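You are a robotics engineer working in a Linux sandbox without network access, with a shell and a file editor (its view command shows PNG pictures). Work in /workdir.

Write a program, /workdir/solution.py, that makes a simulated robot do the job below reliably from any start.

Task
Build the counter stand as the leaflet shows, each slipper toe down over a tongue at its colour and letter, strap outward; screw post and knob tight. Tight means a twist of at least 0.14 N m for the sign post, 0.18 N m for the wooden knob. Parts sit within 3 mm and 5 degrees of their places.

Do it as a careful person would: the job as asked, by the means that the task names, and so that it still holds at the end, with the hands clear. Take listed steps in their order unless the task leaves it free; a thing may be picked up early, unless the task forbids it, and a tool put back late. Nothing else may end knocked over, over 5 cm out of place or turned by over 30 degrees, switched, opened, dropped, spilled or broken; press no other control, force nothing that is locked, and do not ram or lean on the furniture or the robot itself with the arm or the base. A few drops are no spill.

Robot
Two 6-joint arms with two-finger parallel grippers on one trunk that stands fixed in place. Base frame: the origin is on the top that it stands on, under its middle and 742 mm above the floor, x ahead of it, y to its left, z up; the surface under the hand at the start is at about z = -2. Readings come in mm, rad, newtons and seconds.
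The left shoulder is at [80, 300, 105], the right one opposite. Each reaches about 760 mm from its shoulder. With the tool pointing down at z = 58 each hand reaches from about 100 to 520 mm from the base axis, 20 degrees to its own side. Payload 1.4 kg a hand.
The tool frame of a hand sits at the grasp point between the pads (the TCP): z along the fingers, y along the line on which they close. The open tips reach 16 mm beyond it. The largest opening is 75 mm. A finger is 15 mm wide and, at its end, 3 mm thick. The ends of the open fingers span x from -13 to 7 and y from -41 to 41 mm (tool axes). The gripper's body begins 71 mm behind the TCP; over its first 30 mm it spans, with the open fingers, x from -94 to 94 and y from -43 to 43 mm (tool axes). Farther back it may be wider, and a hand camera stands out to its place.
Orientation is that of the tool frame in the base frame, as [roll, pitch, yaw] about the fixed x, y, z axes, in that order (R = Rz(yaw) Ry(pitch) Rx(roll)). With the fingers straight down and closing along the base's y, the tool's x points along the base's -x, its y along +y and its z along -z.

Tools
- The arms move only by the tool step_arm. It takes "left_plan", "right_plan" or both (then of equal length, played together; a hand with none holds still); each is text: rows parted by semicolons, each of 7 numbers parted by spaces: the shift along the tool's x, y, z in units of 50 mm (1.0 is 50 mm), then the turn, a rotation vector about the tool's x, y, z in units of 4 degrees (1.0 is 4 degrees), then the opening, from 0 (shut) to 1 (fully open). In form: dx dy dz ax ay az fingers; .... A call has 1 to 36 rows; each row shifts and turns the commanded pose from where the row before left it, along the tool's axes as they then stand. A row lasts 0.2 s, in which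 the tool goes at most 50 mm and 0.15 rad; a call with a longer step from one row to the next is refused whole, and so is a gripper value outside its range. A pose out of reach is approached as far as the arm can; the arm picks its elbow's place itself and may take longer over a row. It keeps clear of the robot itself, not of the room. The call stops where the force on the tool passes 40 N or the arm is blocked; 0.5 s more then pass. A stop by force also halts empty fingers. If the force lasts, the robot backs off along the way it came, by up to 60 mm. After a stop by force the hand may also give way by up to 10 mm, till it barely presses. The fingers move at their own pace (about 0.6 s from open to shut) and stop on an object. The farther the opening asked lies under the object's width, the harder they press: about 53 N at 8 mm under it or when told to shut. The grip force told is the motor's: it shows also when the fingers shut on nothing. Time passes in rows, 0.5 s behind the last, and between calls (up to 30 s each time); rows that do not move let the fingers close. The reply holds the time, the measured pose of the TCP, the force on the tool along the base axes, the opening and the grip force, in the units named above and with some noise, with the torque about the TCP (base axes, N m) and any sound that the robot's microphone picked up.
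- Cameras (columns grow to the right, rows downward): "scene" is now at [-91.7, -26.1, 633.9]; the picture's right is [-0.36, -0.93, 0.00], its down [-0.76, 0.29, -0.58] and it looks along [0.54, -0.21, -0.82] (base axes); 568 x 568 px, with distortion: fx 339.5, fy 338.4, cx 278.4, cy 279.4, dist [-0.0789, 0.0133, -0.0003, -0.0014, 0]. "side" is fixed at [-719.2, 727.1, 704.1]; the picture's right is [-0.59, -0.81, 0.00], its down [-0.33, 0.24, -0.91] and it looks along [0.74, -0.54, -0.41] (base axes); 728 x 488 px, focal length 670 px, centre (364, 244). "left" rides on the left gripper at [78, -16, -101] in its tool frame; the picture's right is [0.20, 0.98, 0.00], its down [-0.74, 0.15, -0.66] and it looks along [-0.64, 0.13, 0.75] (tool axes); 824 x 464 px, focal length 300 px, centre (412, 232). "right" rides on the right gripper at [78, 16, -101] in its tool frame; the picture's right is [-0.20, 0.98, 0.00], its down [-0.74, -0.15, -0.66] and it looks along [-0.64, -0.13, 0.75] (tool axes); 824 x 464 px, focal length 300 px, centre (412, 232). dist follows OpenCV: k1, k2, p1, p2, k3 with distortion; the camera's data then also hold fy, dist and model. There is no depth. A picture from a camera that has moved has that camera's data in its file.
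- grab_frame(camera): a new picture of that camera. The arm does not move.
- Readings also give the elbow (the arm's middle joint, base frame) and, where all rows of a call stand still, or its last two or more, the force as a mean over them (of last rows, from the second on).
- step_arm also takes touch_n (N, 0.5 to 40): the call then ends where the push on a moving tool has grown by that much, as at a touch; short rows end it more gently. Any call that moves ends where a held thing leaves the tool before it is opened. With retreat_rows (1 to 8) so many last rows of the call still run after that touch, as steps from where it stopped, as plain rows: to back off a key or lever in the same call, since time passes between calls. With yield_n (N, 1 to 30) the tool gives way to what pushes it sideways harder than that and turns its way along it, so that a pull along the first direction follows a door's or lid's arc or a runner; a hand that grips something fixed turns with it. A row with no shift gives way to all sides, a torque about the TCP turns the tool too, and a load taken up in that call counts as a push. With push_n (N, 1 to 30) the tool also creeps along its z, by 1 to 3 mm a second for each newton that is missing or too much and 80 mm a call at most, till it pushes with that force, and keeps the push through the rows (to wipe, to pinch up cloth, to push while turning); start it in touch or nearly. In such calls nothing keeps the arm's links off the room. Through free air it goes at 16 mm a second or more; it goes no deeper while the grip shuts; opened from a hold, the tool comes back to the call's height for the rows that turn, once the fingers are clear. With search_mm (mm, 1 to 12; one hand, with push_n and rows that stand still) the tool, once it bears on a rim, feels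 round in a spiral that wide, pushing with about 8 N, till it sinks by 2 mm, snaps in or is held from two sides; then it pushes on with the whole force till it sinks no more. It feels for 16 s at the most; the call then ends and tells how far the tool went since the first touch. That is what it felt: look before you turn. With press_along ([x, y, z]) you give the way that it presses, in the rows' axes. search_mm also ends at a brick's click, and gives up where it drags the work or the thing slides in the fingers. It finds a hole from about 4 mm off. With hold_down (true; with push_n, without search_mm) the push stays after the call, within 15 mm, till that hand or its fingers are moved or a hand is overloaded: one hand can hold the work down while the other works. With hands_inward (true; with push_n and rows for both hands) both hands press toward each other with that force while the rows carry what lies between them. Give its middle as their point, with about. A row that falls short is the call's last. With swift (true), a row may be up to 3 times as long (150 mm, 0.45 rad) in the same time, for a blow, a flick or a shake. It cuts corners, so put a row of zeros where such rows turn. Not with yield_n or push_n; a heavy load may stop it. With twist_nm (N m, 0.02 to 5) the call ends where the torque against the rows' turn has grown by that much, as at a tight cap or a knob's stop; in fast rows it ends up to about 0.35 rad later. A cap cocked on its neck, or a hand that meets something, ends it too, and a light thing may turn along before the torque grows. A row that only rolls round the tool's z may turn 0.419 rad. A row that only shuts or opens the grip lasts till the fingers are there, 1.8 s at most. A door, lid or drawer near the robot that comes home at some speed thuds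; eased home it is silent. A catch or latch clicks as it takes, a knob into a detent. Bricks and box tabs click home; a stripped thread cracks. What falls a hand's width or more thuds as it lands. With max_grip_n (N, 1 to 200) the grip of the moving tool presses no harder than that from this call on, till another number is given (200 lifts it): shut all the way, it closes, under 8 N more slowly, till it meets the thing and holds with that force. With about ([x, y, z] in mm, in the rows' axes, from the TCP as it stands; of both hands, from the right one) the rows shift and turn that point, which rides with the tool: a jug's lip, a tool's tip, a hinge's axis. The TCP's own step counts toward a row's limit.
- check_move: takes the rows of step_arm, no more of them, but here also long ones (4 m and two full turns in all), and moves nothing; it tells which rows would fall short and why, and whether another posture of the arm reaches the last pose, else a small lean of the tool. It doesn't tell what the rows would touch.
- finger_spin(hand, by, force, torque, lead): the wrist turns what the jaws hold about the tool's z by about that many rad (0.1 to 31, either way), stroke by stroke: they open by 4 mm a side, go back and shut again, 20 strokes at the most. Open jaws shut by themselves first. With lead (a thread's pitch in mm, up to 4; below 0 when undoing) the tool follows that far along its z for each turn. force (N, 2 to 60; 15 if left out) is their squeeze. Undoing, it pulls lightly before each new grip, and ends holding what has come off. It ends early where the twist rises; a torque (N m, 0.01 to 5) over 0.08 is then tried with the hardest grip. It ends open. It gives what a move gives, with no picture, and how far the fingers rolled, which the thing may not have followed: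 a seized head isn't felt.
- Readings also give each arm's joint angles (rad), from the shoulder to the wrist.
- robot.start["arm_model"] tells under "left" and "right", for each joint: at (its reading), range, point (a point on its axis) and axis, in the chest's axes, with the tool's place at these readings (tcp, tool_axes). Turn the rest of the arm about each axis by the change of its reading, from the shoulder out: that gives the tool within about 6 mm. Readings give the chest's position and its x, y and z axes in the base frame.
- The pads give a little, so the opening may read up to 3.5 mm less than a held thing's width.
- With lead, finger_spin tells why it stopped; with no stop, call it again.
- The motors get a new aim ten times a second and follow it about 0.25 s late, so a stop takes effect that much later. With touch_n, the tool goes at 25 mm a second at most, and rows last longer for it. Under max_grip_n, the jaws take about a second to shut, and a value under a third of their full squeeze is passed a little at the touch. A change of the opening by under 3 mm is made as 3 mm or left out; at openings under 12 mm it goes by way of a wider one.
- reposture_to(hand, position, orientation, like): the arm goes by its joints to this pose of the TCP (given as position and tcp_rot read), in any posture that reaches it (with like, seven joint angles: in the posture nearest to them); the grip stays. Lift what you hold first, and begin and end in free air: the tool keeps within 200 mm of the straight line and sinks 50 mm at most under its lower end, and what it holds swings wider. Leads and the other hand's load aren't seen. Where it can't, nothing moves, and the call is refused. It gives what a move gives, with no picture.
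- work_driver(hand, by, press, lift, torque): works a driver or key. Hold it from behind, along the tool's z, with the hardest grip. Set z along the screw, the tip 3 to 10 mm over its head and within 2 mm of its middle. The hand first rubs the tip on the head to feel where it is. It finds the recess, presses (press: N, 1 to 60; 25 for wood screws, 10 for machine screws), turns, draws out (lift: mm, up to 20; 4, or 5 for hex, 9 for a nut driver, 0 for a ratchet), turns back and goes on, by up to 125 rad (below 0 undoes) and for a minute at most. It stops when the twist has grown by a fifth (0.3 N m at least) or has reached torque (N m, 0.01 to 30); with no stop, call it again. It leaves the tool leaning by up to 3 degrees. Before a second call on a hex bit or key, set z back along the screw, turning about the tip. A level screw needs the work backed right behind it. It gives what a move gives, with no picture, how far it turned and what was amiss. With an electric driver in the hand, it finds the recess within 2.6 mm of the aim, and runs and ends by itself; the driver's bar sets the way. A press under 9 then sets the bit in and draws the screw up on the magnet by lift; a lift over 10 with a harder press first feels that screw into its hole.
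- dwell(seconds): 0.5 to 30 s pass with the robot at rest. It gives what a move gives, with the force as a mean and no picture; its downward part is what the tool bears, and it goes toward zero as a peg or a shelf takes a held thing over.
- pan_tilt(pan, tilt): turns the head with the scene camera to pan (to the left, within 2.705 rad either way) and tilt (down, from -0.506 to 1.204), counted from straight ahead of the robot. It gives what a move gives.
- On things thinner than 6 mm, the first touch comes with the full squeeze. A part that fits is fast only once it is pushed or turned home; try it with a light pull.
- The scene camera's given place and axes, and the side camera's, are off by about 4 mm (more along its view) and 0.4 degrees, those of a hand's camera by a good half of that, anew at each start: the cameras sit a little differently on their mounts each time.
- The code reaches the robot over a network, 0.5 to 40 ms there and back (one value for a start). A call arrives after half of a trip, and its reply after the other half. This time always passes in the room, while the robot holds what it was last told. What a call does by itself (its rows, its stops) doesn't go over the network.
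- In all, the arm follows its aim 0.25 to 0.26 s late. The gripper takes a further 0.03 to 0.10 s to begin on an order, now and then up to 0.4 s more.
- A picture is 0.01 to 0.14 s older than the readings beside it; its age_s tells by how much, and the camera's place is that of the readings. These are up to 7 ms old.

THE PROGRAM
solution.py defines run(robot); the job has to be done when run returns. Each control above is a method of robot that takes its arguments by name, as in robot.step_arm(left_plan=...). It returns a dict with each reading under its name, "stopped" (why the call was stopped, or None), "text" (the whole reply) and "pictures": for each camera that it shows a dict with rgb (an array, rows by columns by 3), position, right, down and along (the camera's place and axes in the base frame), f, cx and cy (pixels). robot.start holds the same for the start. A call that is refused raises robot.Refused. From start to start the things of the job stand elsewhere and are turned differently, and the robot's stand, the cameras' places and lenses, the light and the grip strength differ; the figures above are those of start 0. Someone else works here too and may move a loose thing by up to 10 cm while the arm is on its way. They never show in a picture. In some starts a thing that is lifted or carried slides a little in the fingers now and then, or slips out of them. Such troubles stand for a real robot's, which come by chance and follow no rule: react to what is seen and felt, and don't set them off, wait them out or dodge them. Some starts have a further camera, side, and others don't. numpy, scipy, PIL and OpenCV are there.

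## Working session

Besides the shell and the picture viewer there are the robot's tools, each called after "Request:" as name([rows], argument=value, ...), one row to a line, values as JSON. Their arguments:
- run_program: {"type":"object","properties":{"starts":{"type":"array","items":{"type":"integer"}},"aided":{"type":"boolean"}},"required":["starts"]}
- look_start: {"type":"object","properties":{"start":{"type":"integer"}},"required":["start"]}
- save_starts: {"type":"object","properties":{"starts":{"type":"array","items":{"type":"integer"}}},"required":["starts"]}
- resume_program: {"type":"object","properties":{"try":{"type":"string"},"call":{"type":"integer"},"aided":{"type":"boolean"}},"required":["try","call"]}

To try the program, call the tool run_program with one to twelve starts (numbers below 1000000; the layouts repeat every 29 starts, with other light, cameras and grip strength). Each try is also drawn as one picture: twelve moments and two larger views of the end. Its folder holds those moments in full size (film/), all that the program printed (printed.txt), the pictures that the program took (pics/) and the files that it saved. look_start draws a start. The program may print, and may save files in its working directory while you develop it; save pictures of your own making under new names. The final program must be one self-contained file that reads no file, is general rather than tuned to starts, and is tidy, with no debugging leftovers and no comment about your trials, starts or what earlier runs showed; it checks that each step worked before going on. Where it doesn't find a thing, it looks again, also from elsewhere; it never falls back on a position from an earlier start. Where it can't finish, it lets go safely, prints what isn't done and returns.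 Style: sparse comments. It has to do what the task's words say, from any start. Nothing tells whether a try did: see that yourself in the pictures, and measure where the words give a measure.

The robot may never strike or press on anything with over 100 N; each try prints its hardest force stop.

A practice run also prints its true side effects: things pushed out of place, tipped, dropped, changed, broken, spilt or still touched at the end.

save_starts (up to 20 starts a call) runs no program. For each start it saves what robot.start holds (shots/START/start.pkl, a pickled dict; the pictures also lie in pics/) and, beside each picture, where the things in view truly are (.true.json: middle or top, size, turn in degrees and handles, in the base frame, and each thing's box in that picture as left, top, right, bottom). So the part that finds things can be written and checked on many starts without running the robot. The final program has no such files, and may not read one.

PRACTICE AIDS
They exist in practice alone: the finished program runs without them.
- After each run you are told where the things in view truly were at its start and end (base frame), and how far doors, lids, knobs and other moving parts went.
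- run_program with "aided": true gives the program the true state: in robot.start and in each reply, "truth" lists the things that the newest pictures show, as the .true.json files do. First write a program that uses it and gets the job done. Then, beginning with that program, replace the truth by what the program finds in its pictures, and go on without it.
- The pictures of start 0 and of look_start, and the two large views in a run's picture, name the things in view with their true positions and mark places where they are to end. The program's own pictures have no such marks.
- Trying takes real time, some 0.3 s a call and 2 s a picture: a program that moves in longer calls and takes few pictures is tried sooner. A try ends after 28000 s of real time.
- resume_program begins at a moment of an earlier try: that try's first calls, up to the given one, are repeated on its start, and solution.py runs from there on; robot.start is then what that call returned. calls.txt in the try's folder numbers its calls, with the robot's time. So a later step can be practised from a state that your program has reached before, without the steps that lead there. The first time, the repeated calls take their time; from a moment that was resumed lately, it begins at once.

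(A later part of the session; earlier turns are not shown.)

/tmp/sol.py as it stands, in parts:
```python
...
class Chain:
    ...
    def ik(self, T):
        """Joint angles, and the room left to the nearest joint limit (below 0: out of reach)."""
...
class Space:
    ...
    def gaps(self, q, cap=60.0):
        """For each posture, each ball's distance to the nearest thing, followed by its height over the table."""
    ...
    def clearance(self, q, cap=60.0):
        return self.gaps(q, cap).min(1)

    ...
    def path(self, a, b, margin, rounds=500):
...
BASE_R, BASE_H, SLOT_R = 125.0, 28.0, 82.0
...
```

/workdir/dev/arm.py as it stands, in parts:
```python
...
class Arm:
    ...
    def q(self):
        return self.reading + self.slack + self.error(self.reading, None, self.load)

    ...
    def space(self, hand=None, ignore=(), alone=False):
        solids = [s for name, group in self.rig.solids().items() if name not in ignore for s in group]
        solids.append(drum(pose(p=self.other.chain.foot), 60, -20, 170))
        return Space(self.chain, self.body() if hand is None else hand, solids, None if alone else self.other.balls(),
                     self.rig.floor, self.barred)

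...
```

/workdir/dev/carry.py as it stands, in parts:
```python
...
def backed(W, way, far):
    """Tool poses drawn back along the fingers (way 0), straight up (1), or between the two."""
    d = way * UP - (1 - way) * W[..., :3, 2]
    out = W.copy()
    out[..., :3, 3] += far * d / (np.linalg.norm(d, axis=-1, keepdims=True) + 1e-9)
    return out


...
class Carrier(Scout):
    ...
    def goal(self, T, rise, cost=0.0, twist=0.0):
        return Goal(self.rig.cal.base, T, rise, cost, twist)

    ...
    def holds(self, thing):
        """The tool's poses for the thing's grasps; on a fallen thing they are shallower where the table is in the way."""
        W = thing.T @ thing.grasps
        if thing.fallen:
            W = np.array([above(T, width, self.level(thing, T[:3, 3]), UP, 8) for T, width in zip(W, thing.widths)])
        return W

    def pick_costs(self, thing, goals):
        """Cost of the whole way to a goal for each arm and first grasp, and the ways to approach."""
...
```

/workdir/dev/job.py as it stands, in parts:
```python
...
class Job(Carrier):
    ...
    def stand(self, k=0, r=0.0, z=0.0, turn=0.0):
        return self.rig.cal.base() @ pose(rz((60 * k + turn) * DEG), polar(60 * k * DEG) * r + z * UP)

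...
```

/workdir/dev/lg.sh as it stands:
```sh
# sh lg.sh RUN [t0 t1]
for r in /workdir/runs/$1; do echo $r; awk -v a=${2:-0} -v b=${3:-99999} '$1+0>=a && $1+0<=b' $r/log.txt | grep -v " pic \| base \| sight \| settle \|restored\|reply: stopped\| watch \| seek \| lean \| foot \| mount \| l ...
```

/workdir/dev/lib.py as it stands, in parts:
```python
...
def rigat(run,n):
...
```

Request:
run_program(starts=[116,117,118,120,121,122,124,125,126,128,132,133])

```text
start 116: the program ran to its end; ended at 1880 s after 950 calls; force stops 0; side effects: none; picture: runs/044_start116/film.png
truly, at the start (base frame, mm): stand base middle [394.0, -194.0, 15.0], turned -82.0 degrees; small orange right-foot slipper middle [388.0, -584.0, 19.0], turned -14.0 degrees; small orange left-foot slipper middle [428.0, 163.0, 19.0], turned -172.0 degrees; small purple right-foot slipper middle [150.0, 161.0, 19.0], turned 86.0 degrees; small purple left-foot slipper middle [573.0, -595.0, 19.0], turned 173.0 degrees; small teal right-foot slipper middle [220.0, -543.0, 19.0], turned -2.0 degrees; small teal left-foot slipper middle [297.0, 160.0, 19.0], turned 177.0 degrees; wooden tongue middle [272.0, 7.0, 62.0], turned -93.0 degrees; wooden tongue middle [306.0, 5.0, 62.0], turned -93.0 degrees; wooden tongue middle [346.0, 2.0, 62.0], turned -93.0 degrees; wooden tongue middle [392.0, 0.0, 62.0], turned -93.0 degrees; wooden tongue middle [432.0, -3.0, 62.0], turned -93.0 degrees; wooden tongue middle [466.0, -5.0, 62.0], turned -93.0 degrees; stand sign middle [202.0, -306.0, 20.0], turned -88.0 degrees; sign post middle [516.0, -383.0, 135.0], turned -85.0 degrees; wooden knob middle [323.0, -389.0, 9.0], turned 174.0 degrees
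truly, at the end (base frame, mm): stand base middle [394.0, -194.0, 15.0], turned -82.0 degrees; small orange right-foot slipper middle [304.0, -163.0, 102.0], turned 70.0 degrees; small orange left-foot slipper middle [320.0, -253.0, 102.0], turned 129.0 degrees; small purple right-foot slipper middle [409.0, -288.0, 102.0], turned -172.0 degrees; small purple left-foot slipper middle [481.0, -232.0, 102.0], turned -113.0 degrees; small teal right-foot slipper middle [467.0, -134.0, 102.0], turned -52.0 degrees; small teal left-foot slipper middle [380.0, -100.0, 103.0], turned 9.0 degrees; wooden tongue middle [473.0, -226.0, 63.0], turned -112.0 degrees; wooden tongue middle [460.0, -141.0, 63.0], turned -52.0 degrees; wooden tongue middle [407.0, -278.0, 63.0], turned -172.0 degrees; wooden tongue middle [382.0, -110.0, 63.0], turned -172.0 degrees; wooden tongue middle [328.0, -247.0, 63.0], turned -52.0 degrees; wooden tongue middle [315.0, -164.0, 63.0], turned -112.0 degrees; stand sign middle [395.0, -193.0, 239.0], turned 98.0 degrees; sign post middle [394.0, -194.0, 149.0], turned -16.0 degrees; wooden knob middle [394.0, -194.0, 278.0], turned 169.0 degrees

start 117: the program ran to its end; ended at 705 s after 393 calls; force stops 0; side effects: none; picture: runs/044_start117/film.png
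truly, at the start (base frame, mm): stand base middle [402.0, 194.0, 12.0], turned 11.0 degrees; small orange right-foot slipper middle [387.0, -178.0, 16.0], turned -23.0 degrees; small orange left-foot slipper middle [394.0, 549.0, 16.0], turned 179.0 degrees; small purple right-foot slipper middle [42.0, 567.0, 16.0], turned -154.0 degrees; small purple left-foot slipper middle [590.0, -61.0, 16.0], turned 14.0 degrees; small teal right-foot slipper middle [231.0, -197.0, 16.0], turned -21.0 degrees; small teal left-foot slipper middle [234.0, 571.0, 16.0], turned -175.0 degrees; wooden tongue middle [135.0, 380.0, 59.0], turned -89.0 degrees; wooden tongue middle [169.0, 381.0, 59.0], turned -89.0 degrees; wooden tongue middle [209.0, 381.0, 59.0], turned -89.0 degrees; wooden tongue middle [255.0, 382.0, 59.0], turned -89.0 degrees; wooden tongue middle [295.0, 383.0, 59.0], turned -89.0 degrees; wooden tongue middle [329.0, 384.0, 59.0], turned -89.0 degrees; stand sign middle [156.0, 1.0, 17.0], turned 61.0 degrees; sign post middle [449.0, -10.0, 132.0], turned -81.0 degrees; wooden knob middle [159.0, 97.0, 6.0], turned 61.0 degrees
truly, at the end (base frame, mm): stand base middle [402.0, 194.0, 12.0], turned 11.0 degrees; small orange right-foot slipper middle [387.0, -178.0, 16.0], turned -23.0 degrees; small orange left-foot slipper middle [394.0, 549.0, 16.0], turned 179.0 degrees; small purple right-foot slipper middle [42.0, 567.0, 16.0], turned -154.0 degrees; small purple left-foot slipper middle [590.0, -61.0, 16.0], turned 14.0 degrees; small teal right-foot slipper middle [231.0, -197.0, 16.0], turned -21.0 degrees; small teal left-foot slipper middle [234.0, 571.0, 16.0], turned -175.0 degrees; wooden tongue middle [133.0, 379.0, 59.0], turned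 -89.0 degrees; wooden tongue middle [348.0, 255.0, 60.0], turned -139.0 degrees; wooden tongue middle [376.0, 115.0, 60.0], turned 161.0 degrees; wooden tongue middle [482.0, 210.0, 60.0], turned -79.0 degrees; wooden tongue middle [457.0, 131.0, 60.0], turned -139.0 degrees; wooden tongue middle [430.0, 274.0, 60.0], turned 161.0 degrees; stand sign middle [156.0, 1.0, 17.0], turned 61.0 degrees; sign post middle [449.0, -10.0, 132.0], turned -81.0 degrees; wooden knob middle [159.0, 97.0, 6.0], turned 61.0 degrees
STOP the tongue at teal L no way to bring the tongue 6 to its place

start 118: the program ran to its end; ended at 1892 s after 964 calls; force stops 0; side effects: none; picture: runs/044_start118/film.png
truly, at the start (base frame, mm): stand base middle [406.0, -135.0, 15.0], turned -87.0 degrees; small orange right-foot slipper middle [540.0, -382.0, 19.0], turned 4.0 degrees; small orange left-foot slipper middle [450.0, 229.0, 19.0], turned -169.0 degrees; small purple right-foot slipper middle [265.0, 215.0, 19.0], turned -176.0 degrees; small purple left-foot slipper middle [491.0, -584.0, 19.0], turned 124.0 degrees; small teal right-foot slipper middle [326.0, -597.0, 19.0], turned -173.0 degrees; small teal left-foot slipper middle [361.0, 216.0, 19.0], turned -173.0 degrees; wooden tongue middle [196.0, 70.0, 61.0], turned -95.0 degrees; wooden tongue middle [230.0, 68.0, 61.0], turned -95.0 degrees; wooden tongue middle [270.0, 64.0, 61.0], turned -95.0 degrees; wooden tongue middle [316.0, 61.0, 61.0], turned -95.0 degrees; wooden tongue middle [356.0, 57.0, 61.0], turned -95.0 degrees; wooden tongue middle [390.0, 55.0, 61.0], turned -95.0 degrees; stand sign middle [129.0, -178.0, 20.0], turned 100.0 degrees; sign post middle [648.0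, -261.0, 134.0], turned -114.0 degrees; wooden knob middle [207.0, -378.0, 9.0], turned -111.0 degrees
truly, at the end (base frame, mm): stand base middle [406.0, -135.0, 15.0], turned -87.0 degrees; small orange right-foot slipper middle [320.0, -93.0, 102.0], turned 64.0 degrees; small orange left-foot slipper middle [328.0, -188.0, 101.0], turned 123.0 degrees; small purple right-foot slipper middle [412.0, -230.0, 101.0], turned -176.0 degrees; small purple left-foot slipper middle [490.0, -179.0, 101.0], turned -118.0 degrees; small teal right-foot slipper middle [488.0, -89.0, 100.0], turned -54.0 degrees; small teal left-foot slipper middle [396.0, -41.0, 100.0], turned 3.0 degrees; wooden tongue middle [401.0, -51.0, 62.0], turned -177.0 degrees; wooden tongue middle [411.0, -220.0, 62.0], turned -177.0 degrees; wooden tongue middle [477.0, -89.0, 62.0], turned -57.0 degrees; wooden tongue middle [482.0, -174.0, 62.0], turned -117.0 degrees; wooden tongue middle [335.0, -182.0, 62.0], turned -57.0 degrees; wooden tongue middle [330.0, -98.0, 62.0], turned -117.0 degrees; stand sign middle [405.0, -135.0, 238.0], turned -87.0 degrees; sign post middle [406.0, -135.0, 148.0], turned -53.0 degrees; wooden knob middle [406.0, -135.0, 277.0], turned -89.0 degrees

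start 120: the program ran to its end; ended at 1817 s after 917 calls; force stops 0; side effects: none; picture: runs/044_start120/film.png
truly, at the start (base frame, mm): stand base middle [360.0, -126.0, 17.0], turned -92.0 degrees; small orange right-foot slipper middle [369.0, -488.0, 21.0], turned -166.0 degrees; small orange left-foot slipper middle [479.0, 260.0, 21.0], turned -179.0 degrees; small purple right-foot slipper middle [260.0, 289.0, 21.0], turned -146.0 degrees; small purple left-foot slipper middle [550.0, -400.0, 21.0], turned -45.0 degrees; small teal right-foot slipper middle [199.0, -435.0, 21.0], turned -92.0 degrees; small teal left-foot slipper middle [387.0, 245.0, 21.0], turned 176.0 degrees; wooden tongue middle [265.0, 78.0, 63.0], turned -87.0 degrees; wooden tongue middle [299.0, 80.0, 63.0], turned -87.0 degrees; wooden tongue middle [339.0, 82.0, 63.0], turned -87.0 degrees; wooden tongue middle [385.0, 84.0, 63.0], turned -87.0 degrees; wooden tongue middle [425.0, 86.0, 63.0], turned -87.0 degrees; wooden tongue middle [459.0, 88.0, 63.0], turned -87.0 degrees; stand sign middle [162.0, -142.0, 22.0], turned -37.0 degrees; sign post middle [593.0, -221.0, 136.0], turned -122.0 degrees; wooden knob middle [390.0, -292.0, 11.0], turned 161.0 degrees
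truly, at the end (base frame, mm): stand base middle [360.0, -126.0, 17.0], turned -92.0 degrees; small orange right-foot slipper middle [279.0, -78.0, 103.0], turned 60.0 degrees; small orange left-foot slipper middle [278.0, -172.0, 103.0], turned 117.0 degrees; small purple right-foot slipper middle [357.0, -220.0, 103.0], turned 179.0 degrees; small purple left-foot slipper middle [441.0, -175.0, 103.0], turned -122.0 degrees; small teal right-foot slipper middle [445.0, -83.0, 103.0], turned -61.0 degrees; small teal left-foot slipper middle [365.0, -31.0, 103.0], turned -2.0 degrees; wooden tongue middle [435.0, -86.0, 64.0], turned -62.0 degrees; wooden tongue middle [432.0, -171.0, 64.0], turned -122.0 degrees; wooden tongue middle [363.0, -41.0, 64.0], turned 178.0 degrees; wooden tongue middle [357.0, -211.0, 64.0], turned -2.0 degrees; wooden tongue middle [288.0, -82.0, 64.0], turned -122.0 degrees; wooden tongue middle [285.0, -166.0, 64.0], turned -62.0 degrees; stand sign middle [360.0, -126.0, 240.0], turned 88.0 degrees; sign post middle [360.0, -126.0, 150.0], turned -62.0 degrees; wooden knob middle [360.0, -126.0, 279.0], turned 147.0 degrees

start 121: the program ran to its end; ended at 2004 s after 992 calls; force stops 0; side effects: none; picture: runs/044_start121/film.png
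truly, at the start (base frame, mm): stand base middle [519.0, 129.0, 13.0], turned -4.0 degrees; small orange right-foot slipper middle [320.0, -96.0, 17.0], turned -31.0 degrees; small orange left-foot slipper middle [503.0, 521.0, 17.0], turned 179.0 degrees; small purple right-foot slipper middle [265.0, 555.0, 17.0], turned -100.0 degrees; small purple left-foot slipper middle [517.0, -215.0, 17.0], turned -145.0 degrees; small teal right-foot slipper middle [93.0, -139.0, 17.0], turned 95.0 degrees; small teal left-foot slipper middle [408.0, 570.0, 17.0], turned -10.0 degrees; wooden tongue middle [195.0, 422.0, 59.0], turned -107.0 degrees; wooden tongue middle [228.0, 412.0, 59.0], turned -107.0 degrees; wooden tongue middle [266.0, 400.0, 59.0], turned -107.0 degrees; wooden tongue middle [310.0, 386.0, 59.0], turned -107.0 degrees; wooden tongue middle [348.0, 374.0, 59.0], turned -107.0 degrees; wooden tongue middle [381.0, 364.0, 59.0], turned -107.0 degrees; stand sign middle [284.0, 48.0, 18.0], turned 166.0 degrees; sign post middle [496.0, -67.0, 133.0], turned -87.0 degrees; wooden knob middle [128.0, 112.0, 7.0], turned 62.0 degrees
truly, at the end (base frame, mm): stand base middle [519.0, 129.0, 13.0], turned -4.0 degrees; small orange right-foot slipper middle [468.0, 49.0, 99.0], turned 146.0 degrees; small orange left-foot slipper middle [562.0, 45.0, 99.0], turned -155.0 degrees; small purple right-foot slipper middle [614.0, 126.0, 100.0], turned -93.0 degrees; small purple left-foot slipper middle [560.0, 212.0, 99.0], turned -33.0 degrees; small teal right-foot slipper middle [478.0, 214.0, 99.0], turned 25.0 degrees; small teal left-foot slipper middle [425.0, 139.0, 100.0], turned 86.0 degrees; wooden tongue middle [557.0, 53.0, 60.0], turned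 -154.0 degrees; wooden tongue middle [482.0, 205.0, 60.0], turned -154.0 degrees; wooden tongue middle [604.0, 124.0, 60.0], turned -94.0 degrees; wooden tongue middle [564.0, 201.0, 61.0], turned 146.0 degrees; wooden tongue middle [435.0, 136.0, 60.0], turned -94.0 degrees; wooden tongue middle [472.0, 59.0, 60.0], turned 146.0 degrees; stand sign middle [520.0, 130.0, 236.0], turned -6.0 degrees; sign post middle [519.0, 129.0, 147.0], turned -33.0 degrees; wooden knob middle [519.0, 129.0, 275.0], turned -63.0 degrees

start 122: the program ran to its end; ended at 2044 s after 1039 calls; force stops 0; side effects: none; picture: runs/044_start122/film.png
truly, at the start (base frame, mm): stand base middle [376.0, 105.0, 10.0], turned -90.0 degrees; small orange right-foot slipper middle [366.0, -208.0, 14.0], turned 2.0 degrees; small orange left-foot slipper middle [490.0, 437.0, 14.0], turned -176.0 degrees; small purple right-foot slipper middle [194.0, 447.0, 14.0], turned 89.0 degrees; small purple left-foot slipper middle [509.0, -249.0, 14.0], turned -13.0 degrees; small teal right-foot slipper middle [90.0, -116.0, 14.0], turned -83.0 degrees; small teal left-foot slipper middle [350.0, 491.0, 14.0], turned 169.0 degrees; wooden tongue middle [283.0, 288.0, 57.0], turned -90.0 degrees; wooden tongue middle [317.0, 287.0, 57.0], turned -90.0 degrees; wooden tongue middle [357.0, 287.0, 57.0], turned -90.0 degrees; wooden tongue middle [403.0, 287.0, 57.0], turned -90.0 degrees; wooden tongue middle [443.0, 287.0, 57.0], turned -90.0 degrees; wooden tongue middle [477.0, 286.0, 57.0], turned -90.0 degrees; stand sign middle [612.0, -95.0, 15.0], turned -109.0 degrees; sign post middle [581.0, 29.0, 130.0], turned -117.0 degrees; wooden knob middle [181.0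, -25.0, 4.0], turned 99.0 degrees
truly, at the end (base frame, mm): stand base middle [376.0, 105.0, 10.0], turned -90.0 degrees; small orange right-foot slipper middle [293.0, 149.0, 96.0], turned 61.0 degrees; small orange left-foot slipper middle [294.0, 58.0, 97.0], turned 119.0 degrees; small purple right-foot slipper middle [378.0, 10.0, 97.0], turned 180.0 degrees; small purple left-foot slipper middle [454.0, 50.0, 96.0], turned -122.0 degrees; small teal right-foot slipper middle [459.0, 151.0, 96.0], turned -59.0 degrees; small teal left-foot slipper middle [385.0, 200.0, 96.0], turned -1.0 degrees; wooden tongue middle [449.0, 62.0, 58.0], turned -120.0 degrees; wooden tongue middle [377.0, 190.0, 58.0], turned 180.0 degrees; wooden tongue middle [450.0, 147.0, 58.0], turned -60.0 degrees; wooden tongue middle [376.0, 20.0, 58.0], turned 180.0 degrees; wooden tongue middle [303.0, 147.0, 58.0], turned -120.0 degrees; wooden tongue middle [303.0, 63.0, 58.0], turned -60.0 degrees; stand sign middle [376.0, 106.0, 233.0], turned -89.0 degrees; sign post middle [376.0, 105.0, 144.0], turned -46.0 degrees; wooden knob middle [376.0, 105.0, 272.0], turned 130.0 degrees

start 124: the program ran to its end; ended at 2198 s after 1133 calls; force stops 0; side effects: none; picture: runs/044_start124/film.png
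truly, at the start (base frame, mm): stand base middle [355.0, 122.0, 20.0], turned -84.0 degrees; small orange right-foot slipper middle [376.0, -246.0, 24.0], turned 0.0 degrees; small orange left-foot slipper middle [425.0, 537.0, 24.0], turned -179.0 degrees; small purple right-foot slipper middle [164.0, 515.0, 24.0], turned -138.0 degrees; small purple left-foot slipper middle [527.0, -200.0, 24.0], turned 25.0 degrees; small teal right-foot slipper middle [265.0, -186.0, 24.0], turned -20.0 degrees; small teal left-foot slipper middle [315.0, 523.0, 24.0], turned -174.0 degrees; wooden tongue middle [243.0, 351.0, 66.0], turned -86.0 degrees; wooden tongue middle [277.0, 353.0, 66.0], turned -86.0 degrees; wooden tongue middle [316.0, 356.0, 66.0], turned -86.0 degrees; wooden tongue middle [362.0, 359.0, 66.0], turned -86.0 degrees; wooden tongue middle [402.0, 362.0, 66.0], turned -86.0 degrees; wooden tongue middle [436.0, 364.0, 66.0], turned -86.0 degrees; stand sign middle [588.0, 184.0, 25.0], turned -21.0 degrees; sign post middle [565.0, -32.0, 139.0], turned -93.0 degrees; wooden knob middle [146.0, 54.0, 14.0], turned -84.0 degrees
truly, at the end (base frame, mm): stand base middle [354.0, 122.0, 20.0], turned -84.0 degrees; small orange right-foot slipper middle [268.0, 161.0, 106.0], turned 66.0 degrees; small orange left-foot slipper middle [278.0, 65.0, 107.0], turned 126.0 degrees; small purple right-foot slipper middle [363.0, 27.0, 107.0], turned -174.0 degrees; small purple left-foot slipper middle [443.0, 89.0, 105.0], turned -115.0 degrees; small teal right-foot slipper middle [427.0, 183.0, 105.0], turned -54.0 degrees; small teal left-foot slipper middle [345.0, 216.0, 106.0], turned 5.0 degrees; wooden tongue middle [277.0, 157.0, 67.0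], turned 66.0 degrees; wooden tongue middle [286.0, 72.0, 67.0], turned -54.0 degrees; wooden tongue middle [432.0, 88.0, 67.0], turned -114.0 degrees; wooden tongue middle [423.0, 172.0, 67.0], turned -54.0 degrees; wooden tongue middle [346.0, 207.0, 67.0], turned -174.0 degrees; wooden tongue middle [362.0, 38.0, 67.0], turned -174.0 degrees; stand sign middle [355.0, 123.0, 243.0], turned -82.0 degrees; sign post middle [354.0, 122.0, 153.0], turned -26.0 degrees; wooden knob middle [354.0, 122.0, 282.0], turned 14.0 degrees

start 125: the program ran to its end; ended at 1854 s after 947 calls; force stops 0; side effects: none; picture: runs/044_start125/film.png
truly, at the start (base frame, mm): stand base middle [400.0, 150.0, 18.0], turned -6.0 degrees; small orange right-foot slipper middle [317.0, -100.0, 22.0], turned -6.0 degrees; small orange left-foot slipper middle [526.0, 629.0, 22.0], turned 175.0 degrees; small purple right-foot slipper middle [306.0, 643.0, 22.0], turned -20.0 degrees; small purple left-foot slipper middle [526.0, -219.0, 22.0], turned 19.0 degrees; small teal right-foot slipper middle [141.0, -118.0, 22.0], turned 101.0 degrees; small teal left-foot slipper middle [409.0, 548.0, 22.0], turned -177.0 degrees; wooden tongue middle [309.0, 399.0, 64.0], turned -110.0 degrees; wooden tongue middle [341.0, 388.0, 64.0], turned -110.0 degrees; wooden tongue middle [378.0, 374.0, 64.0], turned -110.0 degrees; wooden tongue middle [422.0, 359.0, 64.0], turned -110.0 degrees; wooden tongue middle [459.0, 345.0, 64.0], turned -110.0 degrees; wooden tongue middle [491.0, 333.0, 64.0], turned -110.0 degrees; stand sign middle [178.0, 65.0, 23.0], turned -23.0 degrees; sign post middle [579.0, 23.0, 138.0], turned -57.0 degrees; wooden knob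 middle [190.0, 180.0, 12.0], turned 129.0 degrees
truly, at the end (base frame, mm): stand base middle [400.0, 150.0, 18.0], turned -6.0 degrees; small orange right-foot slipper middle [346.0, 72.0, 105.0], turned 144.0 degrees; small orange left-foot slipper middle [440.0, 64.0, 105.0], turned -156.0 degrees; small purple right-foot slipper middle [494.0, 140.0, 104.0], turned -95.0 degrees; small purple left-foot slipper middle [456.0, 228.0, 105.0], turned -36.0 degrees; small teal right-foot slipper middle [362.0, 237.0, 105.0], turned 24.0 degrees; small teal left-foot slipper middle [306.0, 159.0, 104.0], turned 83.0 degrees; wooden tongue middle [485.0, 142.0, 65.0], turned -96.0 degrees; wooden tongue middle [450.0, 218.0, 65.0], turned 144.0 degrees; wooden tongue middle [435.0, 73.0, 65.0], turned -156.0 degrees; wooden tongue middle [366.0, 228.0, 65.0], turned -156.0 degrees; wooden tongue middle [316.0, 158.0, 65.0], turned -96.0 degrees; wooden tongue middle [351.0, 81.0, 65.0], turned -36.0 degrees; stand sign middle [400.0, 150.0, 241.0], turned -5.0 degrees; sign post middle [400.0, 150.0, 152.0], turned -6.0 degrees; wooden knob middle [400.0, 150.0, 280.0], turned -157.0 degrees

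start 126: the program ran to its end; ended at 2074 s after 1052 calls; force stops 0; side effects: none; picture: runs/044_start126/film.png
truly, at the start (base frame, mm): stand base middle [551.0, -207.0, 19.0], turned 7.0 degrees; small orange right-foot slipper middle [373.0, -504.0, 23.0], turned 16.0 degrees; small orange left-foot slipper middle [445.0, 118.0, 23.0], turned -178.0 degrees; small purple right-foot slipper middle [183.0, 143.0, 23.0], turned 13.0 degrees; small purple left-foot slipper middle [608.0, -578.0, 23.0], turned 98.0 degrees; small teal right-foot slipper middle [170.0, -653.0, 23.0], turned 46.0 degrees; small teal left-foot slipper middle [324.0, 134.0, 23.0], turned -173.0 degrees; wooden tongue middle [173.0, -116.0, 65.0], turned -74.0 degrees; wooden tongue middle [205.0, -107.0, 65.0], turned -74.0 degrees; wooden tongue middle [244.0, -95.0, 65.0], turned -74.0 degrees; wooden tongue middle [288.0, -82.0, 65.0], turned -74.0 degrees; wooden tongue middle [326.0, -71.0, 65.0], turned -74.0 degrees; wooden tongue middle [359.0, -61.0, 65.0], turned -74.0 degrees; stand sign middle [253.0, -234.0, 24.0], turned -140.0 degrees; sign post middle [579.0, -414.0, 138.0], turned -73.0 degrees; wooden knob middle [277.0, -340.0, 13.0], turned 154.0 degrees
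truly, at the end (base frame, mm): stand base middle [551.0, -207.0, 19.0], turned 7.0 degrees; small orange right-foot slipper middle [520.0, -297.0, 105.0], turned 158.0 degrees; small orange left-foot slipper middle [616.0, -277.0, 104.0], turned -143.0 degrees; small purple right-foot slipper middle [645.0, -206.0, 103.0], turned -77.0 degrees; small purple left-foot slipper middle [589.0, -123.0, 107.0], turned -23.0 degrees; small teal right-foot slipper middle [490.0, -135.0, 105.0], turned 39.0 degrees; small teal left-foot slipper middle [457.0, -217.0, 105.0], turned 96.0 degrees; wooden tongue middle [635.0, -199.0, 67.0], turned -83.0 degrees; wooden tongue middle [585.0, -130.0, 66.0], turned 157.0 degrees; wooden tongue middle [603.0, -274.0, 67.0], turned -143.0 degrees; wooden tongue middle [518.0, -285.0, 66.0], turned 157.0 degrees; wooden tongue middle [500.0, -140.0, 66.0], turned -143.0 degrees; wooden tongue middle [467.0, -217.0, 66.0], turned -83.0 degrees; stand sign middle [550.0, -208.0, 242.0], turned -173.0 degrees; sign post middle [551.0, -207.0, 153.0], turned -23.0 degrees; wooden knob middle [551.0, -207.0, 281.0], turned 71.0 degrees

start 128: the program ran to its end; ended at 1947 s after 977 calls; force stops 0; side effects: none; picture: runs/044_start128/film.png
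truly, at the start (base frame, mm): stand base middle [422.0, 163.0, 19.0], turned -92.0 degrees; small orange right-foot slipper middle [360.0, -215.0, 23.0], turned 7.0 degrees; small orange left-foot slipper middle [514.0, 561.0, 23.0], turned 173.0 degrees; small purple right-foot slipper middle [156.0, 522.0, 23.0], turned 36.0 degrees; small purple left-foot slipper middle [588.0, -108.0, 23.0], turned -24.0 degrees; small teal right-foot slipper middle [209.0, -203.0, 23.0], turned 50.0 degrees; small teal left-foot slipper middle [343.0, 515.0, 23.0], turned 178.0 degrees; wooden tongue middle [307.0, 387.0, 65.0], turned -97.0 degrees; wooden tongue middle [341.0, 383.0, 65.0], turned -97.0 degrees; wooden tongue middle [381.0, 379.0, 65.0], turned -97.0 degrees; wooden tongue middle [427.0, 373.0, 65.0], turned -97.0 degrees; wooden tongue middle [466.0, 369.0, 65.0], turned -97.0 degrees; wooden tongue middle [500.0, 365.0, 65.0], turned -97.0 degrees; stand sign middle [350.0, -27.0, 24.0], turned -162.0 degrees; sign post middle [481.0, -17.0, 138.0], turned -99.0 degrees; wooden knob middle [178.0, -7.0, 13.0], turned -66.0 degrees
truly, at the end (base frame, mm): stand base middle [422.0, 163.0, 19.0], turned -92.0 degrees; small orange right-foot slipper middle [344.0, 217.0, 105.0], turned 59.0 degrees; small orange left-foot slipper middle [337.0, 121.0, 105.0], turned 117.0 degrees; small purple right-foot slipper middle [419.0, 69.0, 105.0], turned 179.0 degrees; small purple left-foot slipper middle [502.0, 113.0, 105.0], turned -123.0 degrees; small teal right-foot slipper middle [505.0, 209.0, 105.0], turned -61.0 degrees; small teal left-foot slipper middle [427.0, 258.0, 105.0], turned -2.0 degrees; wooden tongue middle [497.0, 203.0, 66.0],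 turned -62.0 degrees; wooden tongue middle [493.0, 118.0, 66.0], turned -122.0 degrees; wooden tongue middle [425.0, 248.0, 66.0], turned 178.0 degrees; wooden tongue middle [419.0, 79.0, 66.0], turned 178.0 degrees; wooden tongue middle [351.0, 209.0, 66.0], turned -122.0 degrees; wooden tongue middle [347.0, 124.0, 66.0], turned -62.0 degrees; stand sign middle [421.0, 163.0, 242.0], turned 91.0 degrees; sign post middle [422.0, 163.0, 152.0], turned -55.0 degrees; wooden knob middle [422.0, 163.0, 281.0], turned 55.0 degrees

start 132: the program ran to its end; ended at 1815 s after 934 calls; force stops 0; side effects: none; picture: runs/044_start132/film.png
truly, at the start (base frame, mm): stand base middle [390.0, -157.0, 13.0], turned -90.0 degrees; small orange right-foot slipper middle [377.0, -538.0, 17.0], turned -10.0 degrees; small orange left-foot slipper middle [499.0, 162.0, 17.0], turned 179.0 degrees; small purple right-foot slipper middle [252.0, 275.0, 17.0], turned -18.0 degrees; small purple left-foot slipper middle [509.0, -565.0, 17.0], turned -7.0 degrees; small teal right-foot slipper middle [192.0, -475.0, 17.0], turned 113.0 degrees; small teal left-foot slipper middle [387.0, 247.0, 17.0], turned 173.0 degrees; wooden tongue middle [213.0, 38.0, 60.0], turned -87.0 degrees; wooden tongue middle [247.0, 40.0, 60.0], turned -87.0 degrees; wooden tongue middle [287.0, 42.0, 60.0], turned -87.0 degrees; wooden tongue middle [333.0, 45.0, 60.0], turned -87.0 degrees; wooden tongue middle [373.0, 47.0, 60.0], turned -87.0 degrees; wooden tongue middle [407.0, 49.0, 60.0], turned -87.0 degrees; stand sign middle [624.0, -176.0, 18.0], turned 38.0 degrees; sign post middle [600.0, -348.0, 133.0], turned -59.0 degrees; wooden knob middle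 [213.0, -237.0, 7.0], turned -109.0 degrees
truly, at the end (base frame, mm): stand base middle [390.0, -157.0, 13.0], turned -90.0 degrees; small orange right-foot slipper middle [305.0, -116.0, 99.0], turned 62.0 degrees; small orange left-foot slipper middle [309.0, -206.0, 99.0], turned 120.0 degrees; small purple right-foot slipper middle [398.0, -252.0, 99.0], turned -179.0 degrees; small purple left-foot slipper middle [472.0, -204.0, 99.0], turned -121.0 degrees; small teal right-foot slipper middle [471.0, -109.0, 99.0], turned -59.0 degrees; small teal left-foot slipper middle [391.0, -62.0, 99.0], turned 0.0 degrees; wooden tongue middle [390.0, -242.0, 61.0], turned -180.0 degrees; wooden tongue middle [463.0, -114.0, 61.0], turned -60.0 degrees; wooden tongue middle [463.0, -199.0, 61.0], turned -120.0 degrees; wooden tongue middle [391.0, -72.0, 61.0], turned -180.0 degrees; wooden tongue middle [317.0, -199.0, 61.0], turned -60.0 degrees; wooden tongue middle [316.0, -115.0, 61.0], turned -120.0 degrees; stand sign middle [389.0, -158.0, 236.0], turned 86.0 degrees; sign post middle [390.0, -157.0, 147.0], turned 17.0 degrees; wooden knob middle [390.0, -157.0, 275.0], turned -141.0 degrees

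start 133: the program ran to its end; ended at 2230 s after 1190 calls; force stops 0; side effects: none; picture: runs/044_start133/film.png
truly, at the start (base frame, mm): stand base middle [360.0, 161.0, 15.0], turned -87.0 degrees; small orange right-foot slipper middle [377.0, -216.0, 19.0], turned 1.0 degrees; small orange left-foot slipper middle [425.0, 523.0, 19.0], turned 177.0 degrees; small purple right-foot slipper middle [199.0, 616.0, 19.0], turned -166.0 degrees; small purple left-foot slipper middle [553.0, -189.0, 19.0], turned 83.0 degrees; small teal right-foot slipper middle [225.0, -189.0, 19.0], turned -15.0 degrees; small teal left-foot slipper middle [324.0, 559.0, 19.0], turned 180.0 degrees; wooden tongue middle [215.0, 359.0, 61.0], turned -90.0 degrees; wooden tongue middle [249.0, 360.0, 61.0], turned -90.0 degrees; wooden tongue middle [289.0, 360.0, 61.0], turned -90.0 degrees; wooden tongue middle [335.0, 360.0, 61.0], turned -90.0 degrees; wooden tongue middle [375.0, 361.0, 61.0], turned -90.0 degrees; wooden tongue middle [409.0, 361.0, 61.0], turned -90.0 degrees; stand sign middle [133.0, -37.0, 20.0], turned 38.0 degrees; sign post middle [552.0, -5.0, 135.0], turned -70.0 degrees; wooden knob middle [387.0, -59.0, 9.0], turned 43.0 degrees
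truly, at the end (base frame, mm): stand base middle [361.0, 161.0, 15.0], turned -87.0 degrees; small orange right-foot slipper middle [277.0, 205.0, 101.0], turned 62.0 degrees; small orange left-foot slipper middle [304.0, 119.0, 106.0], turned 119.0 degrees; small purple right-foot slipper middle [369.0, 66.0, 102.0], turned -177.0 degrees; small purple left-foot slipper middle [444.0, 116.0, 101.0], turned -118.0 degrees; small teal right-foot slipper middle [442.0, 211.0, 102.0], turned -57.0 degrees; small teal left-foot slipper middle [358.0, 256.0, 101.0], turned 2.0 degrees; wooden tongue middle [286.0, 200.0, 62.0], turned -117.0 degrees; wooden tongue middle [295.0, 118.0, 62.0], turned -57.0 degrees; wooden tongue middle [436.0, 122.0, 62.0], turned -117.0 degrees; wooden tongue middle [433.0, 207.0, 62.0], turned -57.0 degrees; wooden tongue middle [357.0, 246.0, 62.0], turned -177.0 degrees; wooden tongue middle [365.0, 77.0, 62.0], turned -177.0 degrees; stand sign middle [361.0, 161.0, 238.0], turned 95.0 degrees; sign post middle [361.0, 161.0, 149.0], turned -70.0 degrees; wooden knob middle [361.0, 161.0, 277.0], turned 53.0 degrees
```

```bash
cd /workdir/dev
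sh lg.sh 044_start117 400 720 | cut -c1-150 | head -24; grep -c TROUBLE ../runs/044*/log.txt | tr '\n' ' '; grep -h TROUBLE ../runs/044*/log.txt
```

```text
/workdir/runs/044_start117
 405.5 feel 1 4
 418.8 slot 0 [0.0 0.3 -12.4]
 424.1 MOUNTED tongue 5 [0.04 -0.14 -0.96 -0.03 -0.28 0.23]
 424.1 CHECKPOINT 245 the tongue at teal L cpu 34
 425.5 TAKE tongue 6 left grasp 128 [0.0 0.0 72.0] [-0.17 0.00 -0.98] 4 cost 5.13 0.00
 436.2 TAKE tongue 6 left grasp 128 [0.0 0.0 72.0] [-0.17 0.00 -0.98] 4 cost 5.83 0.00
 439.9 TAKE tongue 6 left grasp 128 [0.0 0.0 72.0] [-0.17 0.00 -0.98] 4 cost 6.53 0.00
 443.5 TAKE tongue 6 left grasp 128 [0.0 0.0 72.0] [-0.17 0.00 -0.98] 4 cost 7.23 0.00
 447.3 TAKE tongue 6 left grasp 128 [0.0 0.0 72.0] [-0.17 0.00 -0.98] 4 cost 7.93 0.00
 451.1 TAKE tongue 6 left grasp 128 [0.0 0.0 72.0] [-0.17 0.00 -0.98] 4 cost 8.63 0.00
 455.0 TAKE tongue 6 left grasp 128 [0.0 0.0 72.0] [-0.17 0.00 -0.98] 4 cost 9.33 0.00
 458.7 TAKE tongue 6 left grasp 128 [0.0 0.0 72.0] [-0.17 0.00 -0.98] 4 cost 10.03 0.00
 462.5 TAKE tongue 6 left grasp 128 [0.0 0.0 72.0] [-0.17 0.00 -0.98] 4 cost 10.73 0.00
 466.4 TAKE tongue 6 left grasp 128 [0.0 0.0 72.0] [-0.17 0.00 -0.98] 4 cost 11.43 0.00
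 470.1 TAKE tongue 6 left grasp 128 [0.0 0.0 72.0] [-0.17 0.00 -0.98] 4 cost 12.13 0.00
 473.8 TAKE tongue 6 left grasp 128 [0.0 0.0 72.0] [-0.17 0.00 -0.98] 4 cost 12.83 0.00
 473.8 CHECKPOINT 271 
 477.8 TAKE tongue 6 left grasp 128 [0.0 0.0 72.0] [-0.17 0.00 -0.98] 4 cost 13.53 0.00
 481.5 TAKE tongue 6 left grasp 128 [0.0 0.0 72.0] [-0.17 0.00 -0.98] 4 cost 14.23 0.00
 485.3 TAKE tongue 6 left grasp 128 [0.0 0.0 72.0] [-0.17 0.00 -0.98] 4 cost 14.93 0.00
 488.9 TAKE tongue 6 left grasp 128 [0.0 0.0 72.0] [-0.17 0.00 -0.98] 4 cost 15.63 0.00
 492.6 TAKE tongue 6 left grasp 128 [0.0 0.0 72.0] [-0.17 0.00 -0.98] 4 cost 16.33 0.00
 496.4 TAKE tongue 6 left grasp 128 [0.0 0.0 72.0] [-0.17 0.00 -0.98] 4 cost 17.03 0.00
../runs/044_start116/log.txt:0 ../runs/044_start117/log.txt:6 ../runs/044_start118/log.txt:0 ../runs/044_start120/log.txt:0 ../runs/044_start121/log.txt:0 ../runs/044_start122/log.txt:0 ../runs/044_start124/log.txt:1 ../runs/044_start125/log.txt:0 ../runs/044_start126/log.txt:0 ../runs/044_start128/log.txt:0 ../runs/044_start132/log.txt:0 ../runs/044_start133/log.txt:2  473.8 TROUBLE no way to bring the tongue 6 to its place
 518.9 TROUBLE no way to bring the tongue 6 to its place
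 564.0 TROUBLE no way to bring the tongue 6 to its place
 609.2 TROUBLE no way to bring the tongue 6 to its place
 654.0 TROUBLE no way to bring the tongue 6 to its place
 698.9 TROUBLE no way to bring the tongue 6 to its place
 537.9 TROUBLE the tongue 6 did not stay in its place
1356.6 TROUBLE no clear way for the left arm
1631.4 TROUBLE the sign is not square to its place
```

```bash
cd /workdir/dev; awk '$1>=424 && $1<=441' ../runs/044_start117/log.txt | cut -c1-170; sed -n 246,256p ../runs/044_start117/calls.txt; grep TAKE ../runs/044_start117/log.txt | tail -52 | awk '{print $5,$7,$(NF-1),$NF}' | tr '\n' ';'; cat > q.py <<'EOF'
from lib import *
rig,job=rigat('044_start117',271)
t=rig.things['tongue 6']; arm=rig.arms[0]
print(t.T, arm.q, arm.gap, arm.opening, len(arm.barred))
goals=[job.goal(job.stand(3,SLOT_R,-17,turn),38) for turn in (90,-90)]
t.misses*=0
for c in (0,2,4,6):
    t.cramped=c
    total,ways=job.pick_costs(t,goals); print(c,np.isfinite(total).sum(1),np.sort(total.ravel())[:6])
W=job.holds(t)[128]
poses=np.array([backed(W,0,f) for f in (60,48,36,18,0)]); q,room=arm.chain.ik(poses)
print(q,room,arm.space().clearance(q)); print(arm.space().gaps(q).argmin(1),arm.space().gaps(q).shape)
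for m,r in ((24,100),(14,200),(7,400)):
    print(m,[bool(arm.space().path(arm.q,q[i],m,r)) for i in range(3)])
EOF
python3 q.py
```

```text
 424.1   pic 244 left the tongue at teal R
 424.1   pic 245 right the tongue at teal R
 424.1   base left True 85 1.00 [0.01 0.44 0.10 0.01 -0.08 0.03 -0.02] 1.02
 424.1   base right True 87 0.96 [-0.02 0.19 0.07 -0.02 -0.07 0.00 0.13] 0.55
 424.1   sight tongue 5 left True 90 0.94 18 [0.1 -0.3 -1.4 -0.1 -0.1 0.2 -0.0] 0.81
 424.1   sight tongue 5 right True 67 0.92 6 [-0.02 0.04 0.45 0.10 -0.13 0.31 -0.23] 1.21
 424.1 MOUNTED tongue 5 [0.04 -0.14 -0.96 -0.03 -0.28 0.23]
 424.1 CHECKPOINT 245 the tongue at teal L cpu 34
 425.5   pic 247 scene the tongue at teal L
 425.5   seek rack 0.42/0.96 0.23/0.57 0.04/0.20
 425.5   seek purple slipper 1 0.56/0.85 0.37/0.59 0.11/0.26 0.21/0.48
 425.5   seek purple slipper 2 0.69/0.73 0.51/0.59 0.05/0.11 0.10/0.24
 425.5   seek teal slipper 1
 425.5   seek teal slipper 2 0.42/0.84 0.27/0.56 0.22/0.57 0.19/0.54
 425.5   seek orange slipper 1 0.46/0.91 0.15/0.35 0.19/0.49 0.15/0.37
 425.5   seek orange slipper 2 0.27/0.65 0.22/0.54 0.29/0.81 0.32/0.84
 425.5   seek sign 0.87/0.97 0.87/0.97 0.02/0.09 0.02/0.09
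 425.5   seek post 0.46/0.98
 425.5   seek knob 0.73/0.89
 425.5 TAKE tongue 6 left grasp 128 [0.0 0.0 72.0] [-0.17 0.00 -0.98] 4 cost 5.13 0.00
 436.2   pic 251 scene the tongue at teal L
 436.2   seek rack 0.42/0.94 0.22/0.54 0.05/0.23
 436.2   seek purple slipper 1 0.54/0.82 0.37/0.59 0.09/0.23 0.22/0.48
 436.2   seek purple slipper 2 0.70/0.74 0.56/0.65 0.04/0.10 0.09/0.22
 436.2   seek teal slipper 1
 436.2   seek teal slipper 2 0.75/0.78 0.39/0.46 0.07/0.15 0.04/0.10
 436.2   seek orange slipper 1 0.75/0.85 0.37/0.49 0.07/0.17 0.07/0.17
 436.2   seek orange slipper 2 0.25/0.60 0.23/0.57 0.33/0.97 0.29/0.76
 436.2   seek sign 0.87/0.96 0.87/0.96 0.02/0.09 0.02/0.09
 436.2   seek post 0.50/0.97
 436.2   seek knob 0.74/0.87
 436.2 TAKE tongue 6 left grasp 128 [0.0 0.0 72.0] [-0.17 0.00 -0.98] 4 cost 5.83 0.00
 439.9   pic 253 scene the tongue at teal L
 439.9   seek rack 0.42/0.95 0.22/0.54 0.05/0.22
 439.9   seek purple slipper 1 0.54/0.81 0.37/0.58 0.09/0.22 0.22/0.48
 439.9   seek purple slipper 2 0.70/0.75 0.56/0.64 0.05/0.11 0.09/0.21
 439.9   seek teal slipper 1
 439.9   seek teal slipper 2 0.75/0.78 0.40/0.47 0.06/0.14 0.04/0.11
 439.9   seek orange slipper 1 0.74/0.84 0.38/0.50 0.07/0.16 0.08/0.19
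 439.9   seek orange slipper 2 0.26/0.60 0.23/0.56 0.33/0.95 0.29/0.76
 439.9   seek sign 0.87/0.97 0.87/0.97 0.02/0.09 0.02/0.09
 439.9   seek post 0.50/0.97
 439.9   seek knob 0.75/0.88
 439.9 TAKE tongue 6 left grasp 128 [0.0 0.0 72.0] [-0.17 0.00 -0.98] 4 cost 6.53 0.00
246 425.5 s pan_tilt
247 425.5 s grab_frame
248 426.6 s check_move
249 433.5 s step_arm
250 436.2 s pan_tilt
251 436.2 s grab_frame
252 439.9 s pan_tilt
253 439.9 s grab_frame
254 443.5 s pan_tilt
255 443.6 s grab_frame
256 447.3 s pan_tilt
left 128 19.13 0.00;left 128 19.83 0.00;left 128 20.53 0.00;left 128 21.23 0.00;left 128 21.93 0.00;left 128 22.63 0.00;left 128 23.33 0.00;left 128 24.03 0.00;left 128 24.73 0.00;left 128 25.43 0.00;left 128 26.13 0.00;left 128 26.83 0.00;left 128 27.53 0.00;left 128 28.23 0.00;left 128 28.93 0.00;left 128 29.63 0.00;left 128 30.33 0.00;left 128 31.03 0.00;left 128 31.73 0.00;left 128 32.43 0.00;left 128 33.13 0.00;left 128 33.83 0.00;left 128 34.53 0.00;left 128 35.23 0.00;left 128 35.93 0.00;left 128 36.63 0.00;left 128 37.33 0.00;left 128 38.03 0.00;left 128 38.73 0.00;left 128 39.43 0.00;left 128 40.13 0.00;left 128 40.83 0.00;left 128 41.53 0.00;left 128 42.23 0.00;left 128 42.93 0.00;left 128 43.63 0.00;left 128 44.33 0.00;left 128 45.03 0.00;left 128 45.73 0.00;left 128 46.43 0.00;left 128 47.13 0.00;left 128 47.83 0.00;left 128 48.53 0.00;left 128 49.23 0.00;left 128 49.93 0.00;left 128 50.63 0.00;left 128 51.33 0.00;left 128 52.03 0.00;left 128 52.73 0.00;left 128 53.43 0.00;left 128 54.13 0.00;left 128 54.83 0.00;[[ -0.    -1.     0.05 143.03]
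 [  1.    -0.    -0.   377.28]
 [  0.     0.05   1.    -3.24]
 [  0.     0.     0.     1.  ]] [-0.27  0.    1.7   1.25  0.26 -0.93] 14.1 16 0
0 [1 0] [5.2 inf inf inf inf inf]
2 [4 0] [ 3.07  4.16  4.73 23.07   inf   inf]
4 [5 0] [ 2.69  4.12  4.61  4.66 22.96   inf]
6 [7 0] [2.5  4.09 4.19 4.26 4.61 5.09]
[[ 1.01 -0.27  2.11  1.49 -0.04 -0.57]
 [ 1.   -0.27  2.16  1.44 -0.05 -0.57]
 [ 1.   -0.28  2.21  1.4  -0.05 -0.57]
 [ 1.   -0.28  2.28  1.33 -0.05 -0.58]
 [ 0.99 -0.28  2.35  1.25 -0.05 -0.58]] [-0.04  0.    0.05  0.12  0.19] [3.  3.  3.  2.  1.5]
[46 30 34 54 55] (5, 124)
24 [True, False, False]
14 [True, False, False]
7 [True, False, False]
```

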